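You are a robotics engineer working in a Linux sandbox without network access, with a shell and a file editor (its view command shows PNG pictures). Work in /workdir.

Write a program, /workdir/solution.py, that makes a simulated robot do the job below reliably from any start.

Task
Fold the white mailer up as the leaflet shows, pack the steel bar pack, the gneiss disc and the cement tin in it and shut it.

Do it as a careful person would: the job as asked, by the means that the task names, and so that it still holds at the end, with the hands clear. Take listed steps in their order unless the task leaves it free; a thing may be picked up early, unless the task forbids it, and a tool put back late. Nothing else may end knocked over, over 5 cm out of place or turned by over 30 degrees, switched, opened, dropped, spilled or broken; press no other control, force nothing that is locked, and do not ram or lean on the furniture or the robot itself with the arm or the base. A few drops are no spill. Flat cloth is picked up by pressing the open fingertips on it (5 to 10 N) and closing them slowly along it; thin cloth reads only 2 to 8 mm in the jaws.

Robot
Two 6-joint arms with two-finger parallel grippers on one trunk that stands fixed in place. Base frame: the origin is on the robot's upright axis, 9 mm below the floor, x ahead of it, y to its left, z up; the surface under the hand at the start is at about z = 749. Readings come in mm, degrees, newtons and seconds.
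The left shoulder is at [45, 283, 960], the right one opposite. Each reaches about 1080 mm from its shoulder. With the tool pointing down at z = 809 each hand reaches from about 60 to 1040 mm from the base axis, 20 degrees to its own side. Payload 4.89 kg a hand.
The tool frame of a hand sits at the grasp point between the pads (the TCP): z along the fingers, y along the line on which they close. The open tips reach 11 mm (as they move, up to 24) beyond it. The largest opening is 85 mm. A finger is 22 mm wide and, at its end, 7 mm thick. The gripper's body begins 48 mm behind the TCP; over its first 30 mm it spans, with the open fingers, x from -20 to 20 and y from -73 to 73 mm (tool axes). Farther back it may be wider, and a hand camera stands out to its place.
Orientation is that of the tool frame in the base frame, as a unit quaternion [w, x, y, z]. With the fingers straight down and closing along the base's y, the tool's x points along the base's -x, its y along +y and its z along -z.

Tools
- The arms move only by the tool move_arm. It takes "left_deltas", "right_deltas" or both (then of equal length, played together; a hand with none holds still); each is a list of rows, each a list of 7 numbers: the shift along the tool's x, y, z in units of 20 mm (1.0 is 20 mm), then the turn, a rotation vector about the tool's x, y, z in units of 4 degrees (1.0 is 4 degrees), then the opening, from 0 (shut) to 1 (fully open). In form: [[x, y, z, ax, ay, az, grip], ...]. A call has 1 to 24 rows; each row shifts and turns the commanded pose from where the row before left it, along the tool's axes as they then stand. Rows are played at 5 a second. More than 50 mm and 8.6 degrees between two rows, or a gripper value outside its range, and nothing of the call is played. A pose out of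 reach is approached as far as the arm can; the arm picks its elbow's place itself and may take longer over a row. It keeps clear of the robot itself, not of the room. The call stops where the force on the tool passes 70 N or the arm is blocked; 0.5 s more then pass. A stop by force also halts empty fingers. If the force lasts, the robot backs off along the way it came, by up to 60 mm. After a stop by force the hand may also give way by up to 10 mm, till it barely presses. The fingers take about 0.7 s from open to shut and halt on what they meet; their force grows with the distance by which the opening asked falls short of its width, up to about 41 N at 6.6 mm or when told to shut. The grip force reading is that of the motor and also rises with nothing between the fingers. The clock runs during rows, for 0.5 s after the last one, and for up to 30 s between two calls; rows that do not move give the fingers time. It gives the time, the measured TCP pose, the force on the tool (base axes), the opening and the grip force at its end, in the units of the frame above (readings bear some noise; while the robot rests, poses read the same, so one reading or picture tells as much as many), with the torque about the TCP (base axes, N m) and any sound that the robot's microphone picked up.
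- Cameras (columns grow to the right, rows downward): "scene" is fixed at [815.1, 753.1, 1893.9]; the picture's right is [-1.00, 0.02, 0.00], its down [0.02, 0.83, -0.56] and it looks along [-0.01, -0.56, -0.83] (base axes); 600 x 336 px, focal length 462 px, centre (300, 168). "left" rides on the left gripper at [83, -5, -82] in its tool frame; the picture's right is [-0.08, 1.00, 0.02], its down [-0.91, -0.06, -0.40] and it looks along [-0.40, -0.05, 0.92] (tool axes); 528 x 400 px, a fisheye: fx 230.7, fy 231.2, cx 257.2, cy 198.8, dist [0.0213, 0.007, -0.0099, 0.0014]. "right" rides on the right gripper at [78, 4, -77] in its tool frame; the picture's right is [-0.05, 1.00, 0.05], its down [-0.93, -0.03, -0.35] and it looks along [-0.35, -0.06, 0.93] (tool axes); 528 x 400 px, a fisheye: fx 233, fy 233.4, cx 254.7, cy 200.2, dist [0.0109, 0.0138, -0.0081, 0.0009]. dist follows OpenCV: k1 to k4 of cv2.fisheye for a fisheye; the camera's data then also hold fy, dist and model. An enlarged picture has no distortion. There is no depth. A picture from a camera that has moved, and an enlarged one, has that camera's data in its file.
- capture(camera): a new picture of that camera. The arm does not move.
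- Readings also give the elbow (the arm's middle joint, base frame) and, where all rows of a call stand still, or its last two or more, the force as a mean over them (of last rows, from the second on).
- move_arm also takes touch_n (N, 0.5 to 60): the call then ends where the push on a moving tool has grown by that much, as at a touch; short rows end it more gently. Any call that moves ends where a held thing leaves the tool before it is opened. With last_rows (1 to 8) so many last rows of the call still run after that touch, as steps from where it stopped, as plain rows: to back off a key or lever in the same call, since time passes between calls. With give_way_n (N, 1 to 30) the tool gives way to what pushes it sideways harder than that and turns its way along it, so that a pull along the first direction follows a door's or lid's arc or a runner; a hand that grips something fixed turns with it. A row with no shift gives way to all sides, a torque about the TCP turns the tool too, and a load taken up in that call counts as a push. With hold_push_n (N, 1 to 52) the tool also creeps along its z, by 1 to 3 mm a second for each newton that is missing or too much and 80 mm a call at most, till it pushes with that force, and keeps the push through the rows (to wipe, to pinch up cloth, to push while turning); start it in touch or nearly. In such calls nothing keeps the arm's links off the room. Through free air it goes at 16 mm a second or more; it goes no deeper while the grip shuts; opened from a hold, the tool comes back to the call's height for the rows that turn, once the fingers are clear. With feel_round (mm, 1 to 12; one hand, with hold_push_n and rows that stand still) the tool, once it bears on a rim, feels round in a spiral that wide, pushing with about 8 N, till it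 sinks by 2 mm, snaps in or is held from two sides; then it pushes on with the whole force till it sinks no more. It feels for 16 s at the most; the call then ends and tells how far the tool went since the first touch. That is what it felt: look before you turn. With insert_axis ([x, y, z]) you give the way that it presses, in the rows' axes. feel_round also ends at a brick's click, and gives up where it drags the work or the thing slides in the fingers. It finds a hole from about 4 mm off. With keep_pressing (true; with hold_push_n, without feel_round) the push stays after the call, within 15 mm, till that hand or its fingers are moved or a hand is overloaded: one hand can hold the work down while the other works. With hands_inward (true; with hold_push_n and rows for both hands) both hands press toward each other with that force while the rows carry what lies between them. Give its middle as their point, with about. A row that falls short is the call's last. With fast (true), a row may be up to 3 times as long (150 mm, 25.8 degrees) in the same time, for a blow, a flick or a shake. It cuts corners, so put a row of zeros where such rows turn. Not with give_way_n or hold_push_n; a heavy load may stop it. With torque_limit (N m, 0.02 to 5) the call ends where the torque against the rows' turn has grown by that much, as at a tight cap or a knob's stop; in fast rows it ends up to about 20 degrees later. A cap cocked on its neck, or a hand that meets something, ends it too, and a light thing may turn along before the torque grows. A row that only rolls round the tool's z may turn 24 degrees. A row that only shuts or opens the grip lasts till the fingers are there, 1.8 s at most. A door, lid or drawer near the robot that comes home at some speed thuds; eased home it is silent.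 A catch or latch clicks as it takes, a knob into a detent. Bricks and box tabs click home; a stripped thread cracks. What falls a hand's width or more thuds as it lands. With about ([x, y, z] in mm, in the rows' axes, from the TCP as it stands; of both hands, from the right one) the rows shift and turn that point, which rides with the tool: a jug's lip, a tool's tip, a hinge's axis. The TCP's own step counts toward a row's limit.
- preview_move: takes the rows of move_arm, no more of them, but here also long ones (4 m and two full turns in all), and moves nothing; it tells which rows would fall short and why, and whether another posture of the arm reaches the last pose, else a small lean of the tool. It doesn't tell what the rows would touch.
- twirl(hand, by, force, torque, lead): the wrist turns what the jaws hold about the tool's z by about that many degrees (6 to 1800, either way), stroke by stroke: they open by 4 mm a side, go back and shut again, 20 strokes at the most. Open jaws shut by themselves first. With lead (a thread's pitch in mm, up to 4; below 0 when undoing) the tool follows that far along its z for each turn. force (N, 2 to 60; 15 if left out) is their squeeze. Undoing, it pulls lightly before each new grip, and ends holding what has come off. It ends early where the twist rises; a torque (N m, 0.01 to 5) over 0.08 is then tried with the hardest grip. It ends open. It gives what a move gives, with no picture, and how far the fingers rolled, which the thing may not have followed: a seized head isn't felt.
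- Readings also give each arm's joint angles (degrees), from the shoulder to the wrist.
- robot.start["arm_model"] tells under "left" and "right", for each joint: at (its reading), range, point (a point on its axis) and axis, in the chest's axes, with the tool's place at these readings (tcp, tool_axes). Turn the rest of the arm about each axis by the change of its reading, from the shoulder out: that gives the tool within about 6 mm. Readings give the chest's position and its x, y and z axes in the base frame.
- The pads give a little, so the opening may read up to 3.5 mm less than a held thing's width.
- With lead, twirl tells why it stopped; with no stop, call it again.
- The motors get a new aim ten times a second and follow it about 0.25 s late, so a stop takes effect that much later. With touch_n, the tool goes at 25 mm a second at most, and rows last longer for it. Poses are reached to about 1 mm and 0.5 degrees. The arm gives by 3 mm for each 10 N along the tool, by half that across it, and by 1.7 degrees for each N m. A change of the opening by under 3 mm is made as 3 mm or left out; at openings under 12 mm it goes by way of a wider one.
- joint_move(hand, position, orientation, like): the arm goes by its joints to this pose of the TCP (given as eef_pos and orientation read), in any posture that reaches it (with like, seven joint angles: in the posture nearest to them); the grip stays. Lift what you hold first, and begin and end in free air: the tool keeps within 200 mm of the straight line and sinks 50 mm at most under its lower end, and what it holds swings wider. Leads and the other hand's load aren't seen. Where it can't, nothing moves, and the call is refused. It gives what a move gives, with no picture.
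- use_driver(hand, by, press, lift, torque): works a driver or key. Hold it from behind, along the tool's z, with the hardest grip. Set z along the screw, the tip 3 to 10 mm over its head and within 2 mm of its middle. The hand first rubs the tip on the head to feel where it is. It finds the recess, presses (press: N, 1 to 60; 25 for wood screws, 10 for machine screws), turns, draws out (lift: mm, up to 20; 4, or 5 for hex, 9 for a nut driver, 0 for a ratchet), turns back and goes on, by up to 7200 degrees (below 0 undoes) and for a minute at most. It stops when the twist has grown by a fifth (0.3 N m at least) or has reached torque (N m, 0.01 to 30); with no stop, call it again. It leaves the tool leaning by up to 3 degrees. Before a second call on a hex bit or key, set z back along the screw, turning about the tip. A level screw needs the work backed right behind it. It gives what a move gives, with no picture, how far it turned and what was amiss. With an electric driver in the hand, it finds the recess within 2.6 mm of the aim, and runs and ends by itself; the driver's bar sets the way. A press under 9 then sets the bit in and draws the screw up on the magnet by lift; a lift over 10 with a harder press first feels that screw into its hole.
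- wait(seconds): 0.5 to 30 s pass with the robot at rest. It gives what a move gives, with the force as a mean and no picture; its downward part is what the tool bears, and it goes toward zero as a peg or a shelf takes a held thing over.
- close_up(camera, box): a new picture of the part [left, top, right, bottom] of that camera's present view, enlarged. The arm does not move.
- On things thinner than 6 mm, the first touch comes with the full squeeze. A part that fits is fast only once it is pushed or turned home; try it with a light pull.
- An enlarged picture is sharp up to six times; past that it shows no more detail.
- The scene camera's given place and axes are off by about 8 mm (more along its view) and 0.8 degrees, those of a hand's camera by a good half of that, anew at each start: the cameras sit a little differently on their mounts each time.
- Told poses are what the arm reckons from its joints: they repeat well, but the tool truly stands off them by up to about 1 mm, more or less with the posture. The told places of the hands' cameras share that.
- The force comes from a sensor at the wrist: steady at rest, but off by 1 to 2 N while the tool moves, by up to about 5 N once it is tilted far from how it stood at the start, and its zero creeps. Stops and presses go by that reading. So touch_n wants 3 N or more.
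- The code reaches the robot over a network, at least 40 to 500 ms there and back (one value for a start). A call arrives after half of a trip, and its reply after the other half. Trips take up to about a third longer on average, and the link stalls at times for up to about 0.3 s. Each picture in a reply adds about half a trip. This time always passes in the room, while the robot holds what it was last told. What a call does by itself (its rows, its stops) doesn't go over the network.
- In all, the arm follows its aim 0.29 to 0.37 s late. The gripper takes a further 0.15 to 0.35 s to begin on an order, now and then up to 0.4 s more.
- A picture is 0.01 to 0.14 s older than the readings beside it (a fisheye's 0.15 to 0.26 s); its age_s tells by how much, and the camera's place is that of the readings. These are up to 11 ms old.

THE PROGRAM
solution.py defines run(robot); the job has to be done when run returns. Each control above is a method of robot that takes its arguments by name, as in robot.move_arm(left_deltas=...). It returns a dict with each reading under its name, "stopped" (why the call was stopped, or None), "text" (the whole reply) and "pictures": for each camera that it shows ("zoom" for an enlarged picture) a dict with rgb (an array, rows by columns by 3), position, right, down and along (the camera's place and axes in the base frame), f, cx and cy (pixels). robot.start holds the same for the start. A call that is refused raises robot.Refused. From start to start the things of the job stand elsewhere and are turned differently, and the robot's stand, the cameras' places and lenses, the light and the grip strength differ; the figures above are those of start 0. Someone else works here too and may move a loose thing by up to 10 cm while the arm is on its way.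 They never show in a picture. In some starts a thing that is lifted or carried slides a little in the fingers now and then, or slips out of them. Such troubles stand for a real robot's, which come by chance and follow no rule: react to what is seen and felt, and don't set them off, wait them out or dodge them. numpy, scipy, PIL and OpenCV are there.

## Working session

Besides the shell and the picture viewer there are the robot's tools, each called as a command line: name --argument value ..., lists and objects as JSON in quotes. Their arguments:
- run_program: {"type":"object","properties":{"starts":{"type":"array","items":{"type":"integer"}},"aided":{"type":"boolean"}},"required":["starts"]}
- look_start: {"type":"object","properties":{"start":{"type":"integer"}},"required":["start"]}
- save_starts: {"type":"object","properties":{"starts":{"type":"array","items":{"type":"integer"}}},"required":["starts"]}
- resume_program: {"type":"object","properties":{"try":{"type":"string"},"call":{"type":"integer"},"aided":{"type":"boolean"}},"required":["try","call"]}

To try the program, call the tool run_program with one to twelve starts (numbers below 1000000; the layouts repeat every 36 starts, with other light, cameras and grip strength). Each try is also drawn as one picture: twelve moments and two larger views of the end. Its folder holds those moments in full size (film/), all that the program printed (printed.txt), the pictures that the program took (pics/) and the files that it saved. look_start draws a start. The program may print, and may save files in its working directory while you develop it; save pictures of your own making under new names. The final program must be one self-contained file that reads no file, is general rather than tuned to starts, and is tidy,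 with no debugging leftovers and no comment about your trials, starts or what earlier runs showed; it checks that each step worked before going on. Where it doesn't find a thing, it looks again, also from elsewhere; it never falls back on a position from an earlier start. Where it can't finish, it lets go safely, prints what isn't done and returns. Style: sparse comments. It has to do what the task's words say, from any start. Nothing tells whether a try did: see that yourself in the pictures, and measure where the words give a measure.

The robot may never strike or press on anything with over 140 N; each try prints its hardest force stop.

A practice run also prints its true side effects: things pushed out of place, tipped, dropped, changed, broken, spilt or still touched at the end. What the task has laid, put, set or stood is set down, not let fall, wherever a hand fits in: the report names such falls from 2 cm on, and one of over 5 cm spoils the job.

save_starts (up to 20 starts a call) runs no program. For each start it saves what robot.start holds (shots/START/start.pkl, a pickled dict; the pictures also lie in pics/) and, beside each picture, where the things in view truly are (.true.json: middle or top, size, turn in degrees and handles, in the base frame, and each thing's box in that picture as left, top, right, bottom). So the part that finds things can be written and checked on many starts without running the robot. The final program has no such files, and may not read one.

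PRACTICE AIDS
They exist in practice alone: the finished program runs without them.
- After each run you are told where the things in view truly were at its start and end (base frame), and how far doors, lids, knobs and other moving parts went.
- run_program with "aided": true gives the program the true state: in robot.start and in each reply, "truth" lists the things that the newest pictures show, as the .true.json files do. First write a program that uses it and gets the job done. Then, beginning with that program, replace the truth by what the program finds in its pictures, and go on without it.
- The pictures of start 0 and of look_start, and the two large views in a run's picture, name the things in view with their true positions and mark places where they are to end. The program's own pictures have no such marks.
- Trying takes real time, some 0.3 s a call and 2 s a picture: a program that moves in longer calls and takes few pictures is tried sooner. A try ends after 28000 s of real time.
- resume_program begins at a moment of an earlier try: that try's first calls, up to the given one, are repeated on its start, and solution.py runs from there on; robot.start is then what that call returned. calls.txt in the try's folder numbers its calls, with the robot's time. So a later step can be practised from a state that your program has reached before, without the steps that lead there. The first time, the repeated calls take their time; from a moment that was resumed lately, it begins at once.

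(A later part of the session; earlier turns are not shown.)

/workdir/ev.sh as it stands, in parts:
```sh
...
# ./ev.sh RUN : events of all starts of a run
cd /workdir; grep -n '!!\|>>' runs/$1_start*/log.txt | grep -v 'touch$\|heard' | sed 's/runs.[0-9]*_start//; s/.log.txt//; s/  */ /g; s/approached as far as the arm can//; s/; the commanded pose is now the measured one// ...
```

```bash
cd /workdir && grep -rh "stops so far" runs/*/log.txt runs/*/printed.txt 2>/dev/null | cut -c1-200 | head -3; cat runs/07[2-4]_start304/printed.txt | cut -c1-200 | head -20; echo ---; grep -n -A1 "passed its limit" runs/0[5-7]*/log.txt | sed 's/runs.//; s/.log.txt//; s/  */ /g' | cut -c1-150 | head -40; python3 - <<'EOF'
import glob
def pat(p):
    L=[l.split() for l in open(p)]; t=[0]+[float(l[1]) for l in L]
    return [(int(l[0]),l[3][0],t[i+1]-t[i]) for i,l in enumerate(L)]
P=pat('/workdir/runs/080_start325/calls.txt'); out=[];cur=[]
for n,k,d in P[129:]:
    if k=='c':
        if cur: out.append('%d: '%cur[0][0]+' '.join(('%.1f'%d if k=='m' else 'w') for _,k,d in cur[:-1])); cur=[]
    else: cur.append((n,k,d))
print('\n'.join(out))
EOF
```

```text
['stops so far: 1, the hardest at 70 N', 'stopped in row 11 (right hand): the force on the tool passed its limit at 70 N (the readings are from after the stop); the commanded pose is now the measured 
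['stops so far: 1, the hardest at 70 N', 'stopped in row 7 (right hand): the force on the tool passed its limit at 70 N (the readings are from after the stop); the commanded pose is now the measured o
      >> 93 stops so far: 1
stopped in row 10 (right hand): the force on the tool changed by as much as was asked; the commanded pose now lies on the row's line, as far along as the tool got
None
0.0 [ 0.1 -0.2  1.4] [ 612.8 -244.4  750. ]
None 85.1 [0.2, 0.3, -0.1]
---
058_start143:3: >> 9 stopped in row 10 (left hand): the force on the tool passed its limit at 70 N (the readings are from after the stop); the command
058_start143-4- 9 159.3 slid l[-127 139 0] e0 w0 F[-1 0 1] r[132 129 0] e0 w0 F[ 0 -1 1] box [ 4 -2 -1 0] 
--
060_start162:50: >> 89 stopped in row 9 (right hand): the force on the tool passed its limit at 70 N (the readings are from after the stop); the comma
060_start162:51:!! failed: a move was stopped in row 9 (right hand): the force on the tool passed its limit at 70 N (the readings are from after the s
060_start162-52- fits 0.71 0.33 {'front': 72, ('front ear', 1): -1, ('front ear', -1): -1, 'back': 80, 'lid': -2, 'flap': 3, ('wing', 1): -2, ('wing',
--
069_start260:7: >> 17 stopped in row 16 (right hand): the force on the tool passed its limit at 70 N (the readings are from after the stop); the comma
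069_start260-8-Traceback (most recent call last):
--
069_start260:23:<run_path>.Failed: a move was stopped in row 16 (right hand): the force on the tool passed its limit at 70 N (the readings are from af
069_start260-24-
--
070_start260:22: >> 1 stopped in row 16 (right hand): the force on the tool passed its limit at 70 N (the readings are from after the stop); the comma
070_start260:23:12 5 a move was stopped in row 16 (right hand): the force on the tool passed its limit at 70 N (the readings are from after the stop);
070_start260-24-clock: 32.5
130: 7.7 1.9 3.4 3.4 w 1.9 4.2 4.2 w 3.5 1.0 1.2 2.0
146: 9.7 1.4 1.9 1.4 1.2 3.4 1.5 2.2 1.8 2.5 1.6 1.3 3.2 2.8 1.8 1.5 2.3 2.9 1.2 1.0 2.8 1.3 1.6 2.0 2.5 3.6
175: 5.8 2.2 2.2 4.6 1.4 1.9 1.3 1.0 3.6 1.2 2.4 1.8 2.5 1.8 1.4 1.4 2.8 1.3 1.0 1.0 1.9 1.2 1.6 2.1 1.6 1.2 3.7
205: 5.2 2.3 1.8 1.8 2.3 2.6 3.3
214: 2.5 1.9 2.1 1.2 3.6 1.8 2.2 1.4 1.2 2.5 2.2
227: 5.2 1.8 2.4 2.5 1.7 2.4 1.2 1.6 2.0 3.7
239: 3.9
243: 4.4
246: 2.6 1.9 2.3 1.2 3.8 1.9 2.0 1.8 1.2 1.6 1.4
259: 5.3 2.1 2.2 2.8 1.7 1.6 1.3 1.6 2.1 3.6
271: 2.9
275: 4.8
278: 2.5 1.9 2.0 1.3 4.4 1.8 2.2 1.4 1.2 2.4 2.5
291: 3.0
295: 6.8 2.0 2.4 4.5 2.6 w 2.0 1.5 2.8 3.7
308: 7.5 2.1 2.4 4.3 2.7 w 2.1 1.6 2.0 3.6
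321: 8.2 1.8 2.3 4.3 1.8 3.7 w 2.0 1.7 3.5 1.2 1.2 4.5
337: 7.2 1.8 5.3 1.7 3.0 1.7 w 3.5 1.0 1.2 4.5
351: 7.3 2.0 5.3 1.4 2.3 1.2 1.2 1.4 1.3 1.0 1.7 2.3 2.2 w 1.4 1.1 1.2 6.4 2.5
```

resume_program --try "080_start325" --call 41

```text
start 325: the program ran to its end; ended at 80 s after 1 calls; force stops 0; side effects: sp disc is still touched; picture: runs/082_start325/film.png
truly, at the start (base frame, mm): white mailer middle [706.0, 129.0, 745.0], turned -124.0 degrees; steel bar pack middle [457.0, -246.0, 752.0], turned -174.0 degrees; white mailer inside top [710.0, 127.0, 746.0], turned -124.0 degrees; gneiss disc middle [957.0, 282.0, 753.0], turned 22.0 degrees; cement tin middle [787.0, -160.0, 753.0], turned 102.0 degrees; white mailer left front ear middle [703.0, 286.0, 745.0], turned to -0.0 degrees (shut 90.0, open 0.0); white mailer front wall middle [630.0, 182.0, 745.0], turned to 0.0 degrees (shut 90.0, open 0.0); white mailer left outer wall middle [783.0, 241.0, 745.0], turned to 0.0 degrees (shut 90.0, open 0.0); white mailer left wall top middle [802.0, 270.0, 745.0], turned to 0.0 degrees (shut 90.0, open 0.0); white mailer left inner wall middle [822.0, 298.0, 745.0], turned to 0.0 degrees (shut 90.0, open 0.0); white mailer right front ear middle [559.0, 76.0, 745.0], turned to -0.0 degrees (shut 90.0, open 0.0); white mailer left back ear middle [854.0, 183.0, 745.0], turned to 0.0 degrees (shut 90.0, open 0.0); white mailer right lid wing middle [794.0, -71.0, 745.0], turned to 0.0 degrees (shut 90.0, open 0.0); white mailer back wall middle [783.0, 77.0, 745.0], turned to -0.0 degrees (shut 90.0, open 0.0); white mailer right inner wall middle [591.0, -39.0, 745.0], turned to 0.0 degrees (shut 90.0, open 0.0); white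 mailer right back ear middle [710.0, -28.0, 745.0], turned to 0.0 degrees (shut 90.0, open 0.0)
truly, at the end (base frame, mm): white mailer middle [706.0, 129.0, 745.0], turned -124.0 degrees; steel bar pack middle [457.0, -246.0, 752.0], turned -174.0 degrees; white mailer inside top [710.0, 127.0, 746.0], turned -124.0 degrees; gneiss disc middle [926.0, 382.0, 753.0], turned 21.0 degrees; cement tin middle [769.0, -396.0, 753.0], turned 102.0 degrees; white mailer left inner wall middle [822.0, 298.0, 745.0], turned to 0.0 degrees (shut 90.0, open 0.0); white mailer left wall top middle [802.0, 270.0, 745.0], turned to 0.0 degrees (shut 90.0, open 0.0); white mailer left outer wall middle [783.0, 241.0, 745.0], turned to 0.0 degrees (shut 90.0, open 0.0); white mailer left back ear middle [854.0, 183.0, 745.0], turned to 0.0 degrees (shut 90.0, open 0.0); white mailer left front ear middle [703.0, 286.0, 745.0], turned to -0.0 degrees (shut 90.0, open 0.0); white mailer left lid wing middle [925.0, 120.0, 745.0], turned to 0.0 degrees (shut 90.0, open 0.0); white mailer back wall middle [783.0, 77.0, 745.0], turned to -0.0 degrees (shut 90.0, open 0.0); white mailer front wall middle [630.0, 182.0, 745.0], turned to 0.0 degrees (shut 90.0, open 0.0); white mailer lid middle [859.0, 25.0, 745.0], turned to -0.0 degrees (shut 90.0, open 0.0); white mailer tuck flap middle [931.0, -24.0, 745.0], turned to -0.0 degrees (shut 90.0, open 0.0)
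truly, parts that move: white mailer left front ear turns from 90 (shut) to 0 (open) degrees: -0 at the start, -0 to -0 on the way, -0 at the end; white mailer front wall turns from 90 (shut) to 0 (open) degrees: 0 at the start, 0 to 0 on the way, 0 at the end; white mailer left outer wall turns from 90 (shut) to 0 (open) degrees: 0 at the start, 0 to 0 on the way, 0 at the end; white mailer left wall top turns from 90 (shut) to 0 (open) degrees: 0 at the start, 0 to 0 on the way, 0 at the end; white mailer left inner wall turns from 90 (shut) to 0 (open) degrees: 0 at the start, 0 to 0 on the way, 0 at the end; white mailer right front ear turns from 90 (shut) to 0 (open) degrees: -0 at the start, -0 to -0 on the way, -0 at the end; white mailer left back ear turns from 90 (shut) to 0 (open) degrees: 0 at the start, 0 to 0 on the way, 0 at the end; white mailer right lid wing turns from 90 (shut) to 0 (open) degrees: 0 at the start, 0 to 0 on the way, 0 at the end
stopped in row 6 (left hand): the force on the tool changed by as much as was asked; the commanded pose now lies on the row's line, as far along as the tool got ['clock: 79.0', "left joints allow a turn about the tool's z of: [160.0, -180.0]", "stopped in row 6 (left hand): the force on the tool changed by as much as was asked; the commanded pose now lies on the row's line, as far along as the tool got"]
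None ['clock: 80.3']
```

resume_program --try "080_start325" --call 201

```text
start 325: the program ran to its end; ended at 445 s after 1 calls; force stops 1, the hardest at 70 N; side effects: none; picture: runs/083_start325/film.png
truly, at the start (base frame, mm): white mailer middle [706.0, 129.0, 745.0], turned -124.0 degrees; steel bar pack middle [457.0, -246.0, 752.0], turned -174.0 degrees; white mailer inside top [710.0, 127.0, 746.0], turned -124.0 degrees; gneiss disc middle [957.0, 282.0, 753.0], turned 22.0 degrees; cement tin middle [787.0, -160.0, 753.0], turned 102.0 degrees; white mailer left front ear middle [703.0, 286.0, 745.0], turned to -0.0 degrees (shut 90.0, open 0.0); white mailer front wall middle [630.0, 182.0, 745.0], turned to 0.0 degrees (shut 90.0, open 0.0); white mailer left outer wall middle [783.0, 241.0, 745.0], turned to 0.0 degrees (shut 90.0, open 0.0); white mailer left wall top middle [802.0, 270.0, 745.0], turned to 0.0 degrees (shut 90.0, open 0.0); white mailer left inner wall middle [822.0, 298.0, 745.0], turned to 0.0 degrees (shut 90.0, open 0.0); white mailer right front ear middle [559.0, 76.0, 745.0], turned to -0.0 degrees (shut 90.0, open 0.0); white mailer left back ear middle [854.0, 183.0, 745.0], turned to 0.0 degrees (shut 90.0, open 0.0); white mailer right lid wing middle [794.0, -71.0, 745.0], turned to 0.0 degrees (shut 90.0, open 0.0); white mailer back wall middle [783.0, 77.0, 745.0], turned to -0.0 degrees (shut 90.0, open 0.0); white mailer right inner wall middle [591.0, -39.0, 745.0], turned to 0.0 degrees (shut 90.0, open 0.0); white mailer right back ear middle [710.0, -28.0, 745.0], turned to 0.0 degrees (shut 90.0, open 0.0)
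truly, at the end (base frame, mm): white mailer middle [694.0, 113.0, 745.0], turned -121.0 degrees; steel bar pack middle [457.0, -246.0, 752.0], turned -174.0 degrees; white mailer inside top [697.0, 111.0, 746.0], turned -121.0 degrees; gneiss disc middle [926.0, 382.0, 753.0], turned 21.0 degrees; cement tin middle [769.0, -396.0, 753.0], turned 102.0 degrees; white mailer left lid wing middle [806.0, 181.0, 869.0], turned to 0.0 degrees (shut 90.0, open 0.0); white mailer right lid wing middle [688.0, -18.0, 869.0], turned to 0.0 degrees (shut 90.0, open 0.0); white mailer left wall top middle [745.0, 199.0, 808.0], turned to 89.0 degrees (shut 90.0, open 0.0); white mailer right wall top middle [643.0, 26.0, 808.0], turned to 81.9 degrees (shut 90.0, open 0.0); white mailer left front ear middle [715.0, 216.0, 775.0], turned to 89.5 degrees (shut 90.0, open 0.0); white mailer right front ear middle [614.0, 44.0, 775.0], turned to 89.5 degrees (shut 90.0, open 0.0); white mailer left outer wall middle [746.0, 202.0, 777.0], turned to 89.6 degrees (shut 90.0, open 0.0); white mailer right outer wall middle [641.0, 24.0, 777.0], turned to 89.6 degrees (shut 90.0, open 0.0); white mailer left inner wall middle [743.0, 196.0, 777.0], turned to 90.3 degrees (shut 90.0, open 0.0); white mailer right inner wall middle [645.0, 30.0, 778.0], turned to 97.3 degrees (shut 90.0, open 0.0); white mailer left back ear middle [774.0, 182.0, 775.0], turned to 89.5 degrees (shut 90.0, open 0.0)
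truly, parts that move: white mailer left front ear turns from 90 (shut) to 0 (open) degrees: -0 at the start, -27.9 to 161.3 on the way, 89.5 at the end; white mailer front wall turns from 90 (shut) to 0 (open) degrees: 0 at the start, 0 to 147 on the way, 89.9 at the end; white mailer left outer wall turns from 90 (shut) to 0 (open) degrees: 0 at the start, 0 to 90.4 on the way, 89.6 at the end; white mailer left wall top turns from 90 (shut) to 0 (open) degrees: 0 at the start, 0 to 98.8 on the way, 89 at the end; white mailer left inner wall turns from 90 (shut) to 0 (open) degrees: 0 at the start, 0 to 113.8 on the way, 90.3 at the end; white mailer right front ear turns from 90 (shut) to 0 (open) degrees: -0 at the start, -27.9 to 157.4 on the way, 89.5 at the end; white mailer left back ear turns from 90 (shut) to 0 (open) degrees: 0 at the start, -4.7 to 159 on the way, 89.5 at the end; white mailer right lid wing turns from 90 (shut) to 0 (open) degrees: 0 at the start, 0 to 0 on the way, 0 at the end
None ['clock: 443.2', "left joints allow a turn about the tool's z of: [130.0, -210.0]", "right joints allow a turn about the tool's z of: [120.0, -230.0]", 'stops so far: 1, the hardest at 70 N']
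None ['clock: 444.4', 'stops so far: 1, the hardest at 70 N']
```

```bash
cd /workdir; sed -n '/def pinch(/,$p' src/50_fold.py | grep -v 'self.trace\|^ *log('
```

```text
    def pinch(self, side, pose):
        self.go(side, pose, opening=0, rest=4)
        if not 1.5 < self.arms.width(side) < 7:
            raise Failed("the card is not between the fingers")

    def pinch_front(self, side):
        """Takes the front wall between the fingers and sets it upright."""
        self.go(side, self.box @ pinch_pose(side, -70, 110), self.box @ pinch_pose(side, -68), opening=45)
        self.go(side, self.box @ pinch_pose(side, -66), opening=16, rest=2)
        self.pinch(side, self.box @ pinch_pose(side))

    def leave_front(self, side):
        self.arms.grip(side, 40)
        self.go(side, self.nudged(side, side * 30, 0, 70))

    def prop_back(self):
        """Holds the back wall upright with the right hand, so that its ear passes under the left wall's top."""
        start = min(self.angles["back"] - 13, 65)
        self.go(1, self.at((90, -30, 250), (25, 0), 0), frame(45 * Z) @ self.box @ prop_pose(85),
                frame(60 * Z) @ self.box @ prop_pose(start), self.box @ prop_pose(start), opening=0)
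        self.go(1, *[self.box @ prop_pose(a) for a in np.linspace(start, 91, 5)], speed=80)

    def raise_side(self, side):
        """The other hand lifts the mailer by its front wall, for a finger to get under the side's edge."""
        def push(angle, r):
            return self.box @ side_pose(side, angle, r)
        held = pinch_pose(-side)
        self.pinch_front(-side)
        self.box = self.tray_place()
        self.go(-side, self.box @ held, speed=100)
        self.go(-side, self.box @ frame((34 if side < 0 else 20) * Z, turn(Y, -side * 5)) @ held, speed=80)
        self.go(side, self.at((side * 262, 0, 110), (side * 15, 0)), push(14, 150), push(15, 131), opening=0)
        self.go(-side, self.box @ held, speed=80)
        self.go(side, *[push(a, 130) for a in range(20, 81, 10)], speed=120)

    def raise_again(self, side):
        """Stands a half-rolled wall up with one finger, and brings the other over its inner half."""
        def behind(angle, opening=FULL_OPENING, lean=48):
            point = outside(("outer", side), {("outer", side): angle}, side * (SIDE_X + 50), 0)
            return self.at(point, (side * lean, -3), opening=opening, corner=(0, -side * opening / 2))
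        path = [behind(angle) for angle in np.linspace(max(self.angles["outer", side] - 12, 25), 88, 6)]
        self.pinch_front(-side)
        self.go(side, path[0] @ frame(-70 * Z), opening=FULL_OPENING)
        self.go(side, *path, speed=70)
        for opening in np.linspace(FULL_OPENING, ROLLING, 4)[1:]:
            self.go(side, behind(88, opening), opening=opening)
        self.go(side, *[behind(88, ROLLING, lean) for lean in (38, 28, 18, 8)], speed=40)

    def roll_side(self, side):
        """Raises a side wall, and rolls its inner half over with one finger while the other comes down outside it."""
        def finger(x, z, lean=0):
            return self.at((side * x, 0, z), (-side * lean, -3), opening=ROLLING, corner=(0, side * ROLLING / 2))

        def rolled(angle):
            r, lean = (np.interp(angle, (90, 155), ends) for ends in ((41, 52), (0, 10)))
            angles = {("outer", side): 90, ("top", side): angle / 2, ("inner", side): angle / 2}
            point = outside(("inner", side), angles, side * (INNER_X + r), 0)
            return finger(side * point[0], point[2], lean)
        if self.angles["inner", side] < 45:
            self.raise_side(side)
            self.arms.grip(side, ROLLING)
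            self.go(side, finger(112, 112), finger(88, 108), finger(68, 92), rolled(90), speed=70)
        else:
            self.raise_again(side)
        # How the wall springs back from here on, should its tabs miss their slots.
        self.angles.update({("outer", side): 48, ("top", side): 46, ("inner", side): 50})
        if side < 0:
            self.leave_front(1)
            self.prop_back()
        astride = self.at((side * 95, 0, 18), (-side * 10, -3), opening=30)
        self.go(side, *map(rolled, (105, 120, 135, 148)), astride, speed=60)
        self.arms.grip(side, 34)
        self.latch(side)
        if side < 0:
            self.go(1, self.box @ prop_pose(80), frame(45 * Z) @ self.box @ prop_pose(80), self.above(1))
        else:
            self.leave_front(-1)

    def latch(self, side):
        """Squeezes the doubled wall and rocks the hand inward, which drags the tabs down into their slots."""
        arms, upright = self.arms, self.at((side * 100, 0, 20), (0, -3), opening=10)
        arms.heard = ""
        for _ in range(3):
            arms.grip(side, 0)
            self.go(side, upright, speed=5)
            for lean in (8, 11, 14, 17, 20):
                if arms.heard.count("click") < 2:
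                    corner = (0, -side * (5 + 18 * sin(lean)))
                    pad_top = self.at((side * 104, 0, 58), (-side * lean, -3), opening=10, corner=corner)
                    self.go(side, pad_top @ frame(37 * Z), speed=10)
            arms.grip(side, arms.width(side) + 5)
            self.go(side, upright, speed=20)
            if arms.heard.count("click") >= 2:
                break
        arms.grip(side, 60)
        self.go(side, self.at((side * 100, 0, 85), (0, -3)), self.aside(side))

    def tamp(self, *sides):
        """Presses the inner walls fully down, and feels that their tops are level with the rim."""
        for side in sides:
            def finger(z):
                return self.at((side * 100, 0, z), (0, -3))
            self.go(side, finger(100), finger(72), opening=0)
            self.go(side, finger(53), speed=15, touch_n=20)
            height = self.local(self.arms.tip(side))[2]
            self.go(side, finger(100), self.aside(side))
            if not HEIGHT - 4 < height < HEIGHT + 5:
                raise Failed("a side wall's tabs are not in their slots")
```

resume_program --try "080_start325" --call 176

```text
start 325: the program ran to its end; ended at 397 s after 1 calls; force stops 1, the hardest at 70 N; side effects: sp box left roll is still touched; picture: runs/084_start325/film.png
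truly, at the start (base frame, mm): white mailer middle [706.0, 129.0, 745.0], turned -124.0 degrees; steel bar pack middle [457.0, -246.0, 752.0], turned -174.0 degrees; white mailer inside top [710.0, 127.0, 746.0], turned -124.0 degrees; gneiss disc middle [957.0, 282.0, 753.0], turned 22.0 degrees; cement tin middle [787.0, -160.0, 753.0], turned 102.0 degrees; white mailer left front ear middle [703.0, 286.0, 745.0], turned to -0.0 degrees (shut 90.0, open 0.0); white mailer front wall middle [630.0, 182.0, 745.0], turned to 0.0 degrees (shut 90.0, open 0.0); white mailer left outer wall middle [783.0, 241.0, 745.0], turned to 0.0 degrees (shut 90.0, open 0.0); white mailer left wall top middle [802.0, 270.0, 745.0], turned to 0.0 degrees (shut 90.0, open 0.0); white mailer left inner wall middle [822.0, 298.0, 745.0], turned to 0.0 degrees (shut 90.0, open 0.0); white mailer right front ear middle [559.0, 76.0, 745.0], turned to -0.0 degrees (shut 90.0, open 0.0); white mailer left back ear middle [854.0, 183.0, 745.0], turned to 0.0 degrees (shut 90.0, open 0.0); white mailer right lid wing middle [794.0, -71.0, 745.0], turned to 0.0 degrees (shut 90.0, open 0.0); white mailer back wall middle [783.0, 77.0, 745.0], turned to -0.0 degrees (shut 90.0, open 0.0); white mailer right inner wall middle [591.0, -39.0, 745.0], turned to 0.0 degrees (shut 90.0, open 0.0); white mailer right back ear middle [710.0, -28.0, 745.0], turned to 0.0 degrees (shut 90.0, open 0.0)
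truly, at the end (base frame, mm): white mailer middle [692.0, 108.0, 745.0], turned -122.0 degrees; steel bar pack middle [457.0, -246.0, 752.0], turned -174.0 degrees; white mailer inside top [695.0, 106.0, 746.0], turned -122.0 degrees; gneiss disc middle [926.0, 382.0, 753.0], turned 21.0 degrees; cement tin middle [769.0, -396.0, 753.0], turned 102.0 degrees; white mailer left wall top middle [746.0, 193.0, 808.0], turned to 89.0 degrees (shut 90.0, open 0.0); white mailer left inner wall middle [744.0, 189.0, 777.0], turned to 90.3 degrees (shut 90.0, open 0.0); white mailer left outer wall middle [747.0, 195.0, 777.0], turned to 89.5 degrees (shut 90.0, open 0.0); white mailer left front ear middle [716.0, 211.0, 776.0], turned to 89.5 degrees (shut 90.0, open 0.0); white mailer left back ear middle [775.0, 174.0, 776.0], turned to 89.5 degrees (shut 90.0, open 0.0); white mailer left lid wing middle [806.0, 172.0, 869.0], turned to 0.0 degrees (shut 90.0, open 0.0); white mailer lid middle [744.0, 75.0, 868.0], turned to 1.4 degrees (shut 90.0, open 0.0); white mailer front wall middle [639.0, 142.0, 776.0], turned to 87.9 degrees (shut 90.0, open 0.0); white mailer back wall middle [744.0, 75.0, 777.0], turned to 89.0 degrees (shut 90.0, open 0.0); white mailer tuck flap middle [743.0, 76.0, 956.0], turned to 1.5 degrees (shut 90.0, open 0.0); white mailer right lid wing middle [682.0, -23.0, 869.0], turned to 0.0 degrees (shut 90.0, open 0.0)
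truly, parts that move: white mailer left front ear turns from 90 (shut) to 0 (open) degrees: -0 at the start, -27.9 to 161.3 on the way, 89.5 at the end; white mailer front wall turns from 90 (shut) to 0 (open) degrees: 0 at the start, 0 to 147 on the way, 87.9 at the end; white mailer left outer wall turns from 90 (shut) to 0 (open) degrees: 0 at the start, 0 to 90.4 on the way, 89.5 at the end; white mailer left wall top turns from 90 (shut) to 0 (open) degrees: 0 at the start, 0 to 98.8 on the way, 89 at the end; white mailer left inner wall turns from 90 (shut) to 0 (open) degrees: 0 at the start, 0 to 113.8 on the way, 90.3 at the end; white mailer right front ear turns from 90 (shut) to 0 (open) degrees: -0 at the start, -27.9 to 157.4 on the way, 90.2 at the end; white mailer left back ear turns from 90 (shut) to 0 (open) degrees: 0 at the start, -4.7 to 159 on the way, 89.5 at the end; white mailer right lid wing turns from 90 (shut) to 0 (open) degrees: 0 at the start, 0 to 0 on the way, 0 at the end
stopped in row 7 (left hand): the force on the tool changed by as much as was asked; the commanded pose now lies on the row's line, as far along as the tool got ['clock: 395.3', "left joints allow a turn about the tool's z of: [150.0, -200.0]", 'stops so far: 1, the hardest at 70 N', "stopped in row 7 (left hand): the force on the tool changed by as much as was asked; the commanded pose now lies on the row's line, as far along as the tool got"]
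None ['clock: 396.5', 'stops so far: 1, the hardest at 70 N']
```

```bash
cd /workdir; sed -n '/def raise_front(/,/def fold_ears/p' src/50_fold.py; for r in 078_start313 078_start316 077_start314; do sed -n '/raising the front/,/state 4/p' runs/$r/log.txt | grep -v 'fits\|drift\|state\|inspected' | cut -c1-150; done; cat > solution.py <<'EOF'
def run(robot):
    r = robot.start
    print(r.get("stopped"), {k: r[k] for k in r if "force" in k})
    robot.capture(camera="left"); robot.capture(camera="right")
    import numpy as np
    cam = robot.capture(camera="scene")["pictures"]["scene"]
    d = np.array([650, 150, 790]) - cam["position"]; z = d @ cam["along"]
    u, v, w = cam["cx"] + cam["f"] * (d @ cam["right"]) / z, cam["cy"] + cam["f"] * (d @ cam["down"]) / z, cam["f"] * 110 / z
    robot.close_up(camera="scene", box=[int(u - w * 1.78), int(v - w), int(u + w * 1.78), int(v + w)])
EOF
```

```text
    def raise_front(self):
        side = self.hand_for(front_room, -1)

        def push(angle, r=50):
            return self.box @ front_pose(side, angle, r)
        self.hold_floor(-side, 18, 22)
        self.go(side, frame(80 * Z) @ push(0, 74), frame(15 * Z) @ push(0, 74), push(-2, 68), opening=0)
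        self.go(side, *[push(a, 61) for a in range(0, 70, 10)], *map(push, np.linspace(75, 154, 8)), speed=90)
        self.arms.wait(6)
        self.trace("held")
        clear = self.at((side * 60, -130, 110), (0, -15), outward(side))
        self.go(side, push(110, 52), push(75, 62), clear, self.aside(side))
        self.leave_floor(-side)

    def fold_ears(self, side):
-- 3 raising the front wall
121 206.7 held       l[-39 -26  25] e5 w0 F[ 4 -9 10] r[27 23  3] e3 w0 F[ 3  5 34] box [-3  3 -2  0] bw=80 fw=147 lfe=-28 rfe=-28
-- 3 raising the front wall
134 221.6 held       l[-29  23   3] e4 w0 F[-2  5 34] r[ 38 -27  25] e5 w0 F[-2 -8  9] box [-1  4  1  0] bw=80 fw=145 lbe=-5 lfe=-24 rbe=-5 rfe=-24
-- 3 raising the front wall
 95 193.5 held       l[-41 -26  25] e5 w0 F[  1 -11   8] r[27 21  3] e3 w0 F[ 4  4 33] box [-3  5 -1  0] bw=80 fw=147 lfe=-28 rfe=-28
```

resume_program --try "080_start325" --call 94

```text
start 325: the program ran to its end; ended at 192 s after 4 calls; force stops 1, the hardest at 70 N; side effects: sp box is still touched; sp box front is still touched; picture: runs/085_start325/film.png
truly, at the start (base frame, mm): white mailer middle [706.0, 129.0, 745.0], turned -124.0 degrees; steel bar pack middle [457.0, -246.0, 752.0], turned -174.0 degrees; white mailer inside top [710.0, 127.0, 746.0], turned -124.0 degrees; gneiss disc middle [957.0, 282.0, 753.0], turned 22.0 degrees; cement tin middle [787.0, -160.0, 753.0], turned 102.0 degrees; white mailer left front ear middle [703.0, 286.0, 745.0], turned to -0.0 degrees (shut 90.0, open 0.0); white mailer front wall middle [630.0, 182.0, 745.0], turned to 0.0 degrees (shut 90.0, open 0.0); white mailer left outer wall middle [783.0, 241.0, 745.0], turned to 0.0 degrees (shut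 90.0, open 0.0); white mailer left wall top middle [802.0, 270.0, 745.0], turned to 0.0 degrees (shut 90.0, open 0.0); white mailer left inner wall middle [822.0, 298.0, 745.0], turned to 0.0 degrees (shut 90.0, open 0.0); white mailer right front ear middle [559.0, 76.0, 745.0], turned to -0.0 degrees (shut 90.0, open 0.0); white mailer left back ear middle [854.0, 183.0, 745.0], turned to 0.0 degrees (shut 90.0, open 0.0); white mailer right lid wing middle [794.0, -71.0, 745.0], turned to 0.0 degrees (shut 90.0, open 0.0); white mailer back wall middle [783.0, 77.0, 745.0], turned to -0.0 degrees (shut 90.0, open 0.0); white mailer right inner wall middle [591.0, -39.0, 745.0], turned to 0.0 degrees (shut 90.0, open 0.0); white mailer right back ear middle [710.0, -28.0, 745.0], turned to 0.0 degrees (shut 90.0, open 0.0)
truly, at the end (base frame, mm): white mailer middle [676.0, 129.0, 745.0], turned -135.0 degrees; white mailer inside top [679.0, 126.0, 746.0], turned -135.0 degrees; gneiss disc middle [926.0, 382.0, 753.0], turned 21.0 degrees; cement tin middle [769.0, -396.0, 753.0], turned 102.0 degrees; white mailer front wall middle [648.0, 157.0, 767.0], turned to 134.3 degrees (shut 90.0, open 0.0); white mailer back wall middle [724.0, 82.0, 776.0], turned to 80.2 degrees (shut 90.0, open 0.0); white mailer left front ear middle [736.0, 248.0, 767.0], turned to -1.1 degrees (shut 90.0, open 0.0); white mailer right outer wall middle [581.0, 33.0, 745.0], turned to 0.1 degrees (shut 90.0, open 0.0); white mailer right back ear middle [636.0, -10.0, 774.0], turned to -4.6 degrees (shut 90.0, open 0.0); white mailer right front ear middle [558.0, 67.0, 767.0], turned to -1.1 degrees (shut 90.0, open 0.0); white mailer left outer wall middle [771.0, 225.0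, 745.0], turned to 0.1 degrees (shut 90.0, open 0.0); white mailer lid middle [735.0, 71.0, 866.0], turned to 0.1 degrees (shut 90.0, open 0.0); white mailer right wall top middle [557.0, 8.0, 745.0], turned to 0.1 degrees (shut 90.0, open 0.0); white mailer right lid wing middle [654.0, -11.0, 867.0], turned to 0.0 degrees (shut 90.0, open 0.0); white mailer left wall top middle [795.0, 250.0, 745.0], turned to 0.0 degrees (shut 90.0, open 0.0); white mailer left back ear middle [814.0, 171.0, 774.0], turned to -4.6 degrees (shut 90.0, open 0.0)
truly, parts that move: white mailer left front ear turns from 90 (shut) to 0 (open) degrees: -0 at the start, -1.1 to -0 on the way, -1.1 at the end; white mailer front wall turns from 90 (shut) to 0 (open) degrees: 0 at the start, 0 to 134.7 on the way, 134.3 at the end; white mailer left outer wall turns from 90 (shut) to 0 (open) degrees: 0 at the start, 0 to 0.1 on the way, 0.1 at the end; white mailer left wall top turns from 90 (shut) to 0 (open) degrees: 0 at the start, 0 to 0 on the way, 0 at the end; white mailer left inner wall turns from 90 (shut) to 0 (open) degrees: 0 at the start, 0 to 0 on the way, -0 at the end; white mailer right front ear turns from 90 (shut) to 0 (open) degrees: -0 at the start, -1.1 to -0 on the way, -1.1 at the end; white mailer left back ear turns from 90 (shut) to 0 (open) degrees: 0 at the start, -4.7 to 0 on the way, -4.6 at the end; white mailer right lid wing turns from 90 (shut) to 0 (open) degrees: 0 at the start, 0 to 0 on the way, 0 at the end
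stopped in row 9 (right hand): the force on the tool passed its limit at 70 N (the readings are from after the stop); the commanded pose is now the measured one {'left_wrist_force': [-1.4, -0.6, 5.5], 'left_grip_force': 23.0, 'right_wrist_force': [-1.2, -2.0, 4.4], 'right_grip_force': 20.6}
```

```bash
cd /workdir && cp good_079.py solution.py; cat > cut.py <<'EOF'
import glob,sys
for run in sys.argv[1:]:
  for p in sorted(glob.glob(f'/workdir/runs/{run}_start*/calls.txt')):
    L=[l.split() for l in open(p)]; t=[0]+[float(l[1]) for l in L]
    P=[(int(l[0]),l[3][0],t[i+1]-t[i]) for i,l in enumerate(L)]; segs=[]; nc=0; cur=[]
    for n,k,d in P:
        if k=='c':
            if cur: segs.append((nc,cur[:-1])); cur=[]; nc=0
            nc+=1
        else: cur.append((n,k,d))
    out=[]
    for nc,s in segs:
        ks=''.join(k for _,k,_ in s); txt='%d[%s]'%(s[0][0],' '.join('%.1f'%d for *_,d in s)) if s else ''
        if nc==1 and 3<=len(s)<=9: out.append('carry cut '+txt)
        if nc==2 and ks=='m'*8 and s[0][2]>6.5 and s[2][2]>4.5: out.append('front cut '+txt)
    if out: print(p.split('/')[-2],'; '.join(out))
EOF
python3 cut.py 079 080 071
```

```text
079_start336 carry cut 218[2.5 1.9 1.6 1.5 1.4 1.9]
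079_start338 carry cut 35[2.5 1.9 2.0 1.9 1.3 2.1]
079_start339 carry cut 35[2.7 2.0 6.0 1.5 1.5 2.1]
079_start343 carry cut 255[2.7 2.0 2.3 1.3 1.6 1.1 2.1 2.1 2.0]; carry cut 270[2.6 2.0 2.2 1.3 2.5 1.0 2.1 2.2 2.2]; carry cut 285[2.6 2.0 2.2 1.5 1.1 2.1 2.1 1.9]
079_start344 carry cut 23[2.6 1.9 1.9 1.4 1.4 1.9]
079_start346 carry cut 23[2.4 2.0 1.9 1.5 1.5 2.2]
079_start347 carry cut 265[2.4 1.9 2.5 1.2 1.9 1.0 2.0 2.0 1.8]
080_start324 carry cut 223[2.6 2.0 2.2 1.6 2.1 1.2 2.1 2.0]
080_start325 front cut 91[7.3 1.9 5.2 2.8 2.0 1.0 2.0 4.8]
080_start329 carry cut 248[2.8 2.1 2.4 1.4 3.5 1.2 2.3 2.2 2.2]; carry cut 307[2.7 2.1 2.2 1.9 1.6 2.1]
080_start332 carry cut 23[2.1 1.8 1.8 1.7 1.3 2.0]
080_start334 carry cut 34[2.6 2.0 2.0 1.3 1.7 1.0 2.1 2.0]
071_start301 carry cut 23[2.5 1.9 2.2 1.2 1.2 0.6 1.0 2.0 2.0]
071_start304 carry cut 231[2.7 2.2 1.7 2.2 2.3 2.2]
071_start305 carry cut 236[2.6 2.2 2.4 1.4 2.3 1.3 2.1 2.2 2.0]; carry cut 315[2.6 2.0 2.2 2.0 1.6 1.3]
```

```bash
cd /workdir && cmp solution.py good_079.py
```

```text
(no output)
```

run_program --starts '[348,349,350,351,352,353,354,355,356,357,358,359]'

```text
start 348: the program ran to its end; ended at 873 s after 367 calls; force stops 0; side effects: none; picture: runs/086_start348/film.png
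truly, at the start (base frame, mm): white mailer middle [718.0, 94.0, 749.0], turned -144.0 degrees; steel bar pack middle [509.0, -109.0, 756.0], turned -107.0 degrees; white mailer inside top [720.0, 91.0, 751.0], turned -144.0 degrees; gneiss disc middle [977.0, 297.0, 757.0], turned -134.0 degrees; cement tin middle [355.0, -119.0, 757.0], turned -8.0 degrees; white mailer right inner wall middle [553.0, -26.0, 749.0], turned to 0.0 degrees (shut 90.0, open 0.0); white mailer right wall top middle [581.0, -5.0, 749.0], turned to 0.0 degrees (shut 90.0, open 0.0); white mailer right back ear middle [669.0, -55.0, 749.0], turned to 0.0 degrees (shut 90.0, open 0.0); white mailer right lid wing middle [734.0, -123.0, 749.0], turned to 0.0 degrees (shut 90.0, open 0.0); white mailer right outer wall middle [609.0, 15.0, 749.0], turned to 0.0 degrees (shut 90.0, open 0.0); white mailer front wall middle [663.0, 169.0, 749.0], turned to 0.0 degrees (shut 90.0, open 0.0); white mailer left front ear middle [767.0, 244.0, 749.0], turned to -0.0 degrees (shut 90.0, open 0.0); white mailer right front ear middle [561.0, 94.0, 749.0], turned to -0.0 degrees (shut 90.0, open 0.0); white mailer back wall middle [773.0, 19.0, 749.0], turned to -0.0 degrees (shut 90.0, open 0.0); white mailer lid middle [826.0, -55.0, 749.0], turned to -0.0 degrees (shut 90.0, open 0.0); white mailer left outer wall middle [827.0, 174.0, 749.0], turned to 0.0 degrees (shut 90.0, open 0.0)
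truly, at the end (base frame, mm): white mailer right wall top middle [627.0, -18.0, 813.0], turned to 88.4 degrees (shut 90.0, open 0.0); white mailer left wall top middle [724.0, 158.0, 813.0], turned to 87.6 degrees (shut 90.0, open 0.0); white mailer right outer wall middle [626.0, -20.0, 781.0], turned to 89.6 degrees (shut 90.0, open 0.0); white mailer left outer wall middle [725.0, 161.0, 781.0], turned to 89.6 degrees (shut 90.0, open 0.0); white mailer right inner wall middle [629.0, -14.0, 782.0], turned to 91.0 degrees (shut 90.0, open 0.0); white mailer right lid wing middle [633.0, -8.0, 787.0], turned to 95.7 degrees (shut 90.0, open 0.0); white mailer left inner wall middle [722.0, 155.0, 782.0], turned to 91.7 degrees (shut 90.0, open 0.0); white mailer left lid wing middle [719.0, 149.0, 787.0], turned to 95.7 degrees (shut 90.0, open 0.0); white mailer lid middle [676.0, 70.0, 810.0], turned to 91.0 degrees (shut 90.0, open 0.0); white mailer front wall middle [621.0, 100.0, 781.0], turned to 89.2 degrees (shut 90.0, open 0.0)
truly, parts that move: white mailer right inner wall turns from 90 (shut) to 0 (open) degrees: 0 at the start, 0 to 116.2 on the way, 91 at the end; white mailer right wall top turns from 90 (shut) to 0 (open) degrees: 0 at the start, 0 to 99.2 on the way, 88.4 at the end; white mailer right back ear turns from 90 (shut) to 0 (open) degrees: 0 at the start, -17.7 to 157.3 on the way, 89.6 at the end; white mailer right lid wing turns from 90 (shut) to 0 (open) degrees: 0 at the start, 0 to 162 on the way, 95.7 at the end; white mailer right outer wall turns from 90 (shut) to 0 (open) degrees: 0 at the start, 0 to 90.5 on the way, 89.6 at the end; white mailer front wall turns from 90 (shut) to 0 (open) degrees: 0 at the start, -4.2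 to 146.9 on the way, 89.2 at the end; white mailer left front ear turns from 90 (shut) to 0 (open) degrees: -0 at the start, -27.9 to 159.8 on the way, 89.5 at the end; white mailer right front ear turns from 90 (shut) to 0 (open) degrees: -0 at the start, -27.9 to 158.5 on the way, 89.5 at the end
The mailer is folded, packed and shut.

start 349: the program ran to its end; ended at 805 s after 382 calls; force stops 0; side effects: none; picture: runs/086_start349/film.png
truly, at the start (base frame, mm): white mailer middle [732.0, 237.0, 740.0], turned -144.0 degrees; steel bar pack middle [898.0, 469.0, 747.0], turned -4.0 degrees; white mailer inside top [734.0, 234.0, 741.0], turned -144.0 degrees; gneiss disc middle [597.0, -31.0, 748.0], turned 119.0 degrees; cement tin middle [760.0, -76.0, 747.0], turned -159.0 degrees; white mailer right inner wall middle [567.0, 116.0, 740.0], turned to 0.0 degrees (shut 90.0, open 0.0); white mailer right back ear middle [683.0, 88.0, 740.0], turned to 0.0 degrees (shut 90.0, open 0.0); white mailer right wall top middle [595.0, 136.0, 740.0], turned to 0.0 degrees (shut 90.0, open 0.0); white mailer right lid wing middle [749.0, 19.0, 740.0], turned to 0.0 degrees (shut 90.0, open 0.0); white mailer right front ear middle [575.0, 235.0, 740.0], turned to -0.0 degrees (shut 90.0, open 0.0); white mailer right outer wall middle [623.0, 157.0, 740.0], turned to 0.0 degrees (shut 90.0, open 0.0); white mailer front wall middle [677.0, 312.0, 740.0], turned to 0.0 degrees (shut 90.0, open 0.0); white mailer back wall middle [787.0, 162.0, 740.0], turned to -0.0 degrees (shut 90.0, open 0.0); white mailer lid middle [841.0, 89.0, 740.0], turned to -0.0 degrees (shut 90.0, open 0.0); white mailer left front ear middle [780.0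, 386.0, 740.0], turned to -0.0 degrees (shut 90.0, open 0.0); white mailer tuck flap middle [893.0, 18.0, 740.0], turned to -0.0 degrees (shut 90.0, open 0.0)
truly, at the end (base frame, mm): white mailer right wall top middle [595.0, 77.0, 803.0], turned to 89.2 degrees (shut 90.0, open 0.0); white mailer left wall top middle [668.0, 264.0, 803.0], turned to 85.8 degrees (shut 90.0, open 0.0); white mailer right outer wall middle [593.0, 74.0, 772.0], turned to 89.6 degrees (shut 90.0, open 0.0); white mailer left outer wall middle [669.0, 267.0, 772.0], turned to 89.6 degrees (shut 90.0, open 0.0); white mailer right inner wall middle [596.0, 81.0, 772.0], turned to 90.2 degrees (shut 90.0, open 0.0); white mailer right lid wing middle [599.0, 86.0, 777.0], turned to 94.3 degrees (shut 90.0, open 0.0); white mailer left inner wall middle [666.0, 260.0, 772.0], turned to 93.5 degrees (shut 90.0, open 0.0); white mailer left lid wing middle [665.0, 254.0, 777.0], turned to 95.5 degrees (shut 90.0, open 0.0); white mailer lid middle [632.0, 170.0, 801.0], turned to 91.3 degrees (shut 90.0, open 0.0); white mailer front wall middle [574.0, 193.0, 771.0], turned to 89.4 degrees (shut 90.0, open 0.0); white mailer back wall middle [688.0, 148.0, 772.0], turned to 90.9 degrees (shut 90.0, open 0.0)
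truly, parts that move: white mailer right inner wall turns from 90 (shut) to 0 (open) degrees: 0 at the start, 0 to 119.8 on the way, 90.2 at the end; white mailer right back ear turns from 90 (shut) to 0 (open) degrees: 0 at the start, -18.2 to 159.6 on the way, 89.6 at the end; white mailer right wall top turns from 90 (shut) to 0 (open) degrees: 0 at the start, 0 to 99.1 on the way, 89.2 at the end; white mailer right lid wing turns from 90 (shut) to 0 (open) degrees: 0 at the start, 0 to 160.3 on the way, 94.3 at the end; white mailer right front ear turns from 90 (shut) to 0 (open) degrees: -0 at the start, -35.6 to 160.1 on the way, 89.5 at the end; white mailer right outer wall turns from 90 (shut) to 0 (open) degrees: 0 at the start, 0 to 90.4 on the way, 89.6 at the end; white mailer front wall turns from 90 (shut) to 0 (open) degrees: 0 at the start, -4.2 to 148.8 on the way, 89.4 at the end; white mailer back wall turns from 90 (shut) to 0 (open) degrees: -0 at the start, -0.8 to 142.9 on the way, 90.9 at the end
The mailer is folded, packed and shut.

start 350: the program ran to its end; ended at 804 s after 360 calls; force stops 0; side effects: none; picture: runs/086_start350/film.png
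truly, at the start (base frame, mm): white mailer middle [698.0, 99.0, 734.0], turned -125.0 degrees; steel bar pack middle [661.0, -134.0, 741.0], turned 179.0 degrees; white mailer inside top [702.0, 97.0, 735.0], turned -125.0 degrees; gneiss disc middle [514.0, -195.0, 742.0], turned 36.0 degrees; cement tin middle [889.0, 481.0, 741.0], turned -11.0 degrees; white mailer right inner wall middle [583.0, -69.0, 734.0], turned to 0.0 degrees (shut 90.0, open 0.0); white mailer left front ear middle [695.0, 256.0, 734.0], turned to -0.0 degrees (shut 90.0, open 0.0); white mailer right wall top middle [602.0, -41.0, 734.0], turned to 0.0 degrees (shut 90.0, open 0.0); white mailer right outer wall middle [622.0, -12.0, 734.0], turned to 0.0 degrees (shut 90.0, open 0.0); white mailer front wall middle [622.0, 152.0, 734.0], turned to 0.0 degrees (shut 90.0, open 0.0); white mailer right back ear middle [702.0, -58.0, 734.0], turned to 0.0 degrees (shut 90.0, open 0.0); white mailer left wall top middle [795.0, 239.0, 734.0], turned to 0.0 degrees (shut 90.0, open 0.0); white mailer left outer wall middle [775.0, 210.0, 734.0], turned to 0.0 degrees (shut 90.0, open 0.0); white mailer right front ear middle [551.0, 46.0, 734.0], turned to -0.0 degrees (shut 90.0, open 0.0); white mailer left inner wall middle [814.0, 267.0, 734.0], turned to 0.0 degrees (shut 90.0, open 0.0); white mailer right lid wing middle [786.0, -101.0, 734.0], turned to 0.0 degrees (shut 90.0, open 0.0)
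truly, at the end (base frame, mm): white mailer right wall top middle [585.0, 54.0, 797.0], turned to 92.7 degrees (shut 90.0, open 0.0); white mailer left wall top middle [667.0, 236.0, 797.0], turned to 88.0 degrees (shut 90.0, open 0.0); white mailer right outer wall middle [584.0, 51.0, 766.0], turned to 89.6 degrees (shut 90.0, open 0.0); white mailer left outer wall middle [669.0, 239.0, 766.0], turned to 89.6 degrees (shut 90.0, open 0.0); white mailer left inner wall middle [666.0, 233.0, 766.0], turned to 91.3 degrees (shut 90.0, open 0.0); white mailer right inner wall middle [587.0, 57.0, 765.0], turned to 86.6 degrees (shut 90.0, open 0.0); white mailer right lid wing middle [590.0, 63.0, 771.0], turned to 96.4 degrees (shut 90.0, open 0.0); white mailer left lid wing middle [663.0, 227.0, 771.0], turned to 95.4 degrees (shut 90.0, open 0.0); white mailer lid middle [626.0, 145.0, 794.0], turned to 91.0 degrees (shut 90.0, open 0.0); white mailer front wall middle [570.0, 170.0, 765.0], turned to 89.2 degrees (shut 90.0, open 0.0); white mailer back wall middle [682.0, 120.0, 765.0], turned to 91.2 degrees (shut 90.0, open 0.0)
truly, parts that move: white mailer right inner wall turns from 90 (shut) to 0 (open) degrees: 0 at the start, 0 to 111.7 on the way, 86.6 at the end; white mailer left front ear turns from 90 (shut) to 0 (open) degrees: -0 at the start, -37.9 to 161.3 on the way, 89.5 at the end; white mailer right wall top turns from 90 (shut) to 0 (open) degrees: 0 at the start, 0 to 99.3 on the way, 92.7 at the end; white mailer right outer wall turns from 90 (shut) to 0 (open) degrees: 0 at the start, 0 to 90.5 on the way, 89.6 at the end; white mailer front wall turns from 90 (shut) to 0 (open) degrees: 0 at the start, -4 to 149.3 on the way, 89.2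 at the end; white mailer right back ear turns from 90 (shut) to 0 (open) degrees: 0 at the start, -16.3 to 158.3 on the way, 89.6 at the end; white mailer left wall top turns from 90 (shut) to 0 (open) degrees: 0 at the start, 0 to 99.1 on the way, 88 at the end; white mailer left outer wall turns from 90 (shut) to 0 (open) degrees: 0 at the start, 0 to 90.5 on the way, 89.6 at the end
The mailer is folded, packed and shut.

start 351: the program ran to its end; ended at 1035 s after 400 calls; force stops 0; side effects: none; picture: runs/086_start351/film.png
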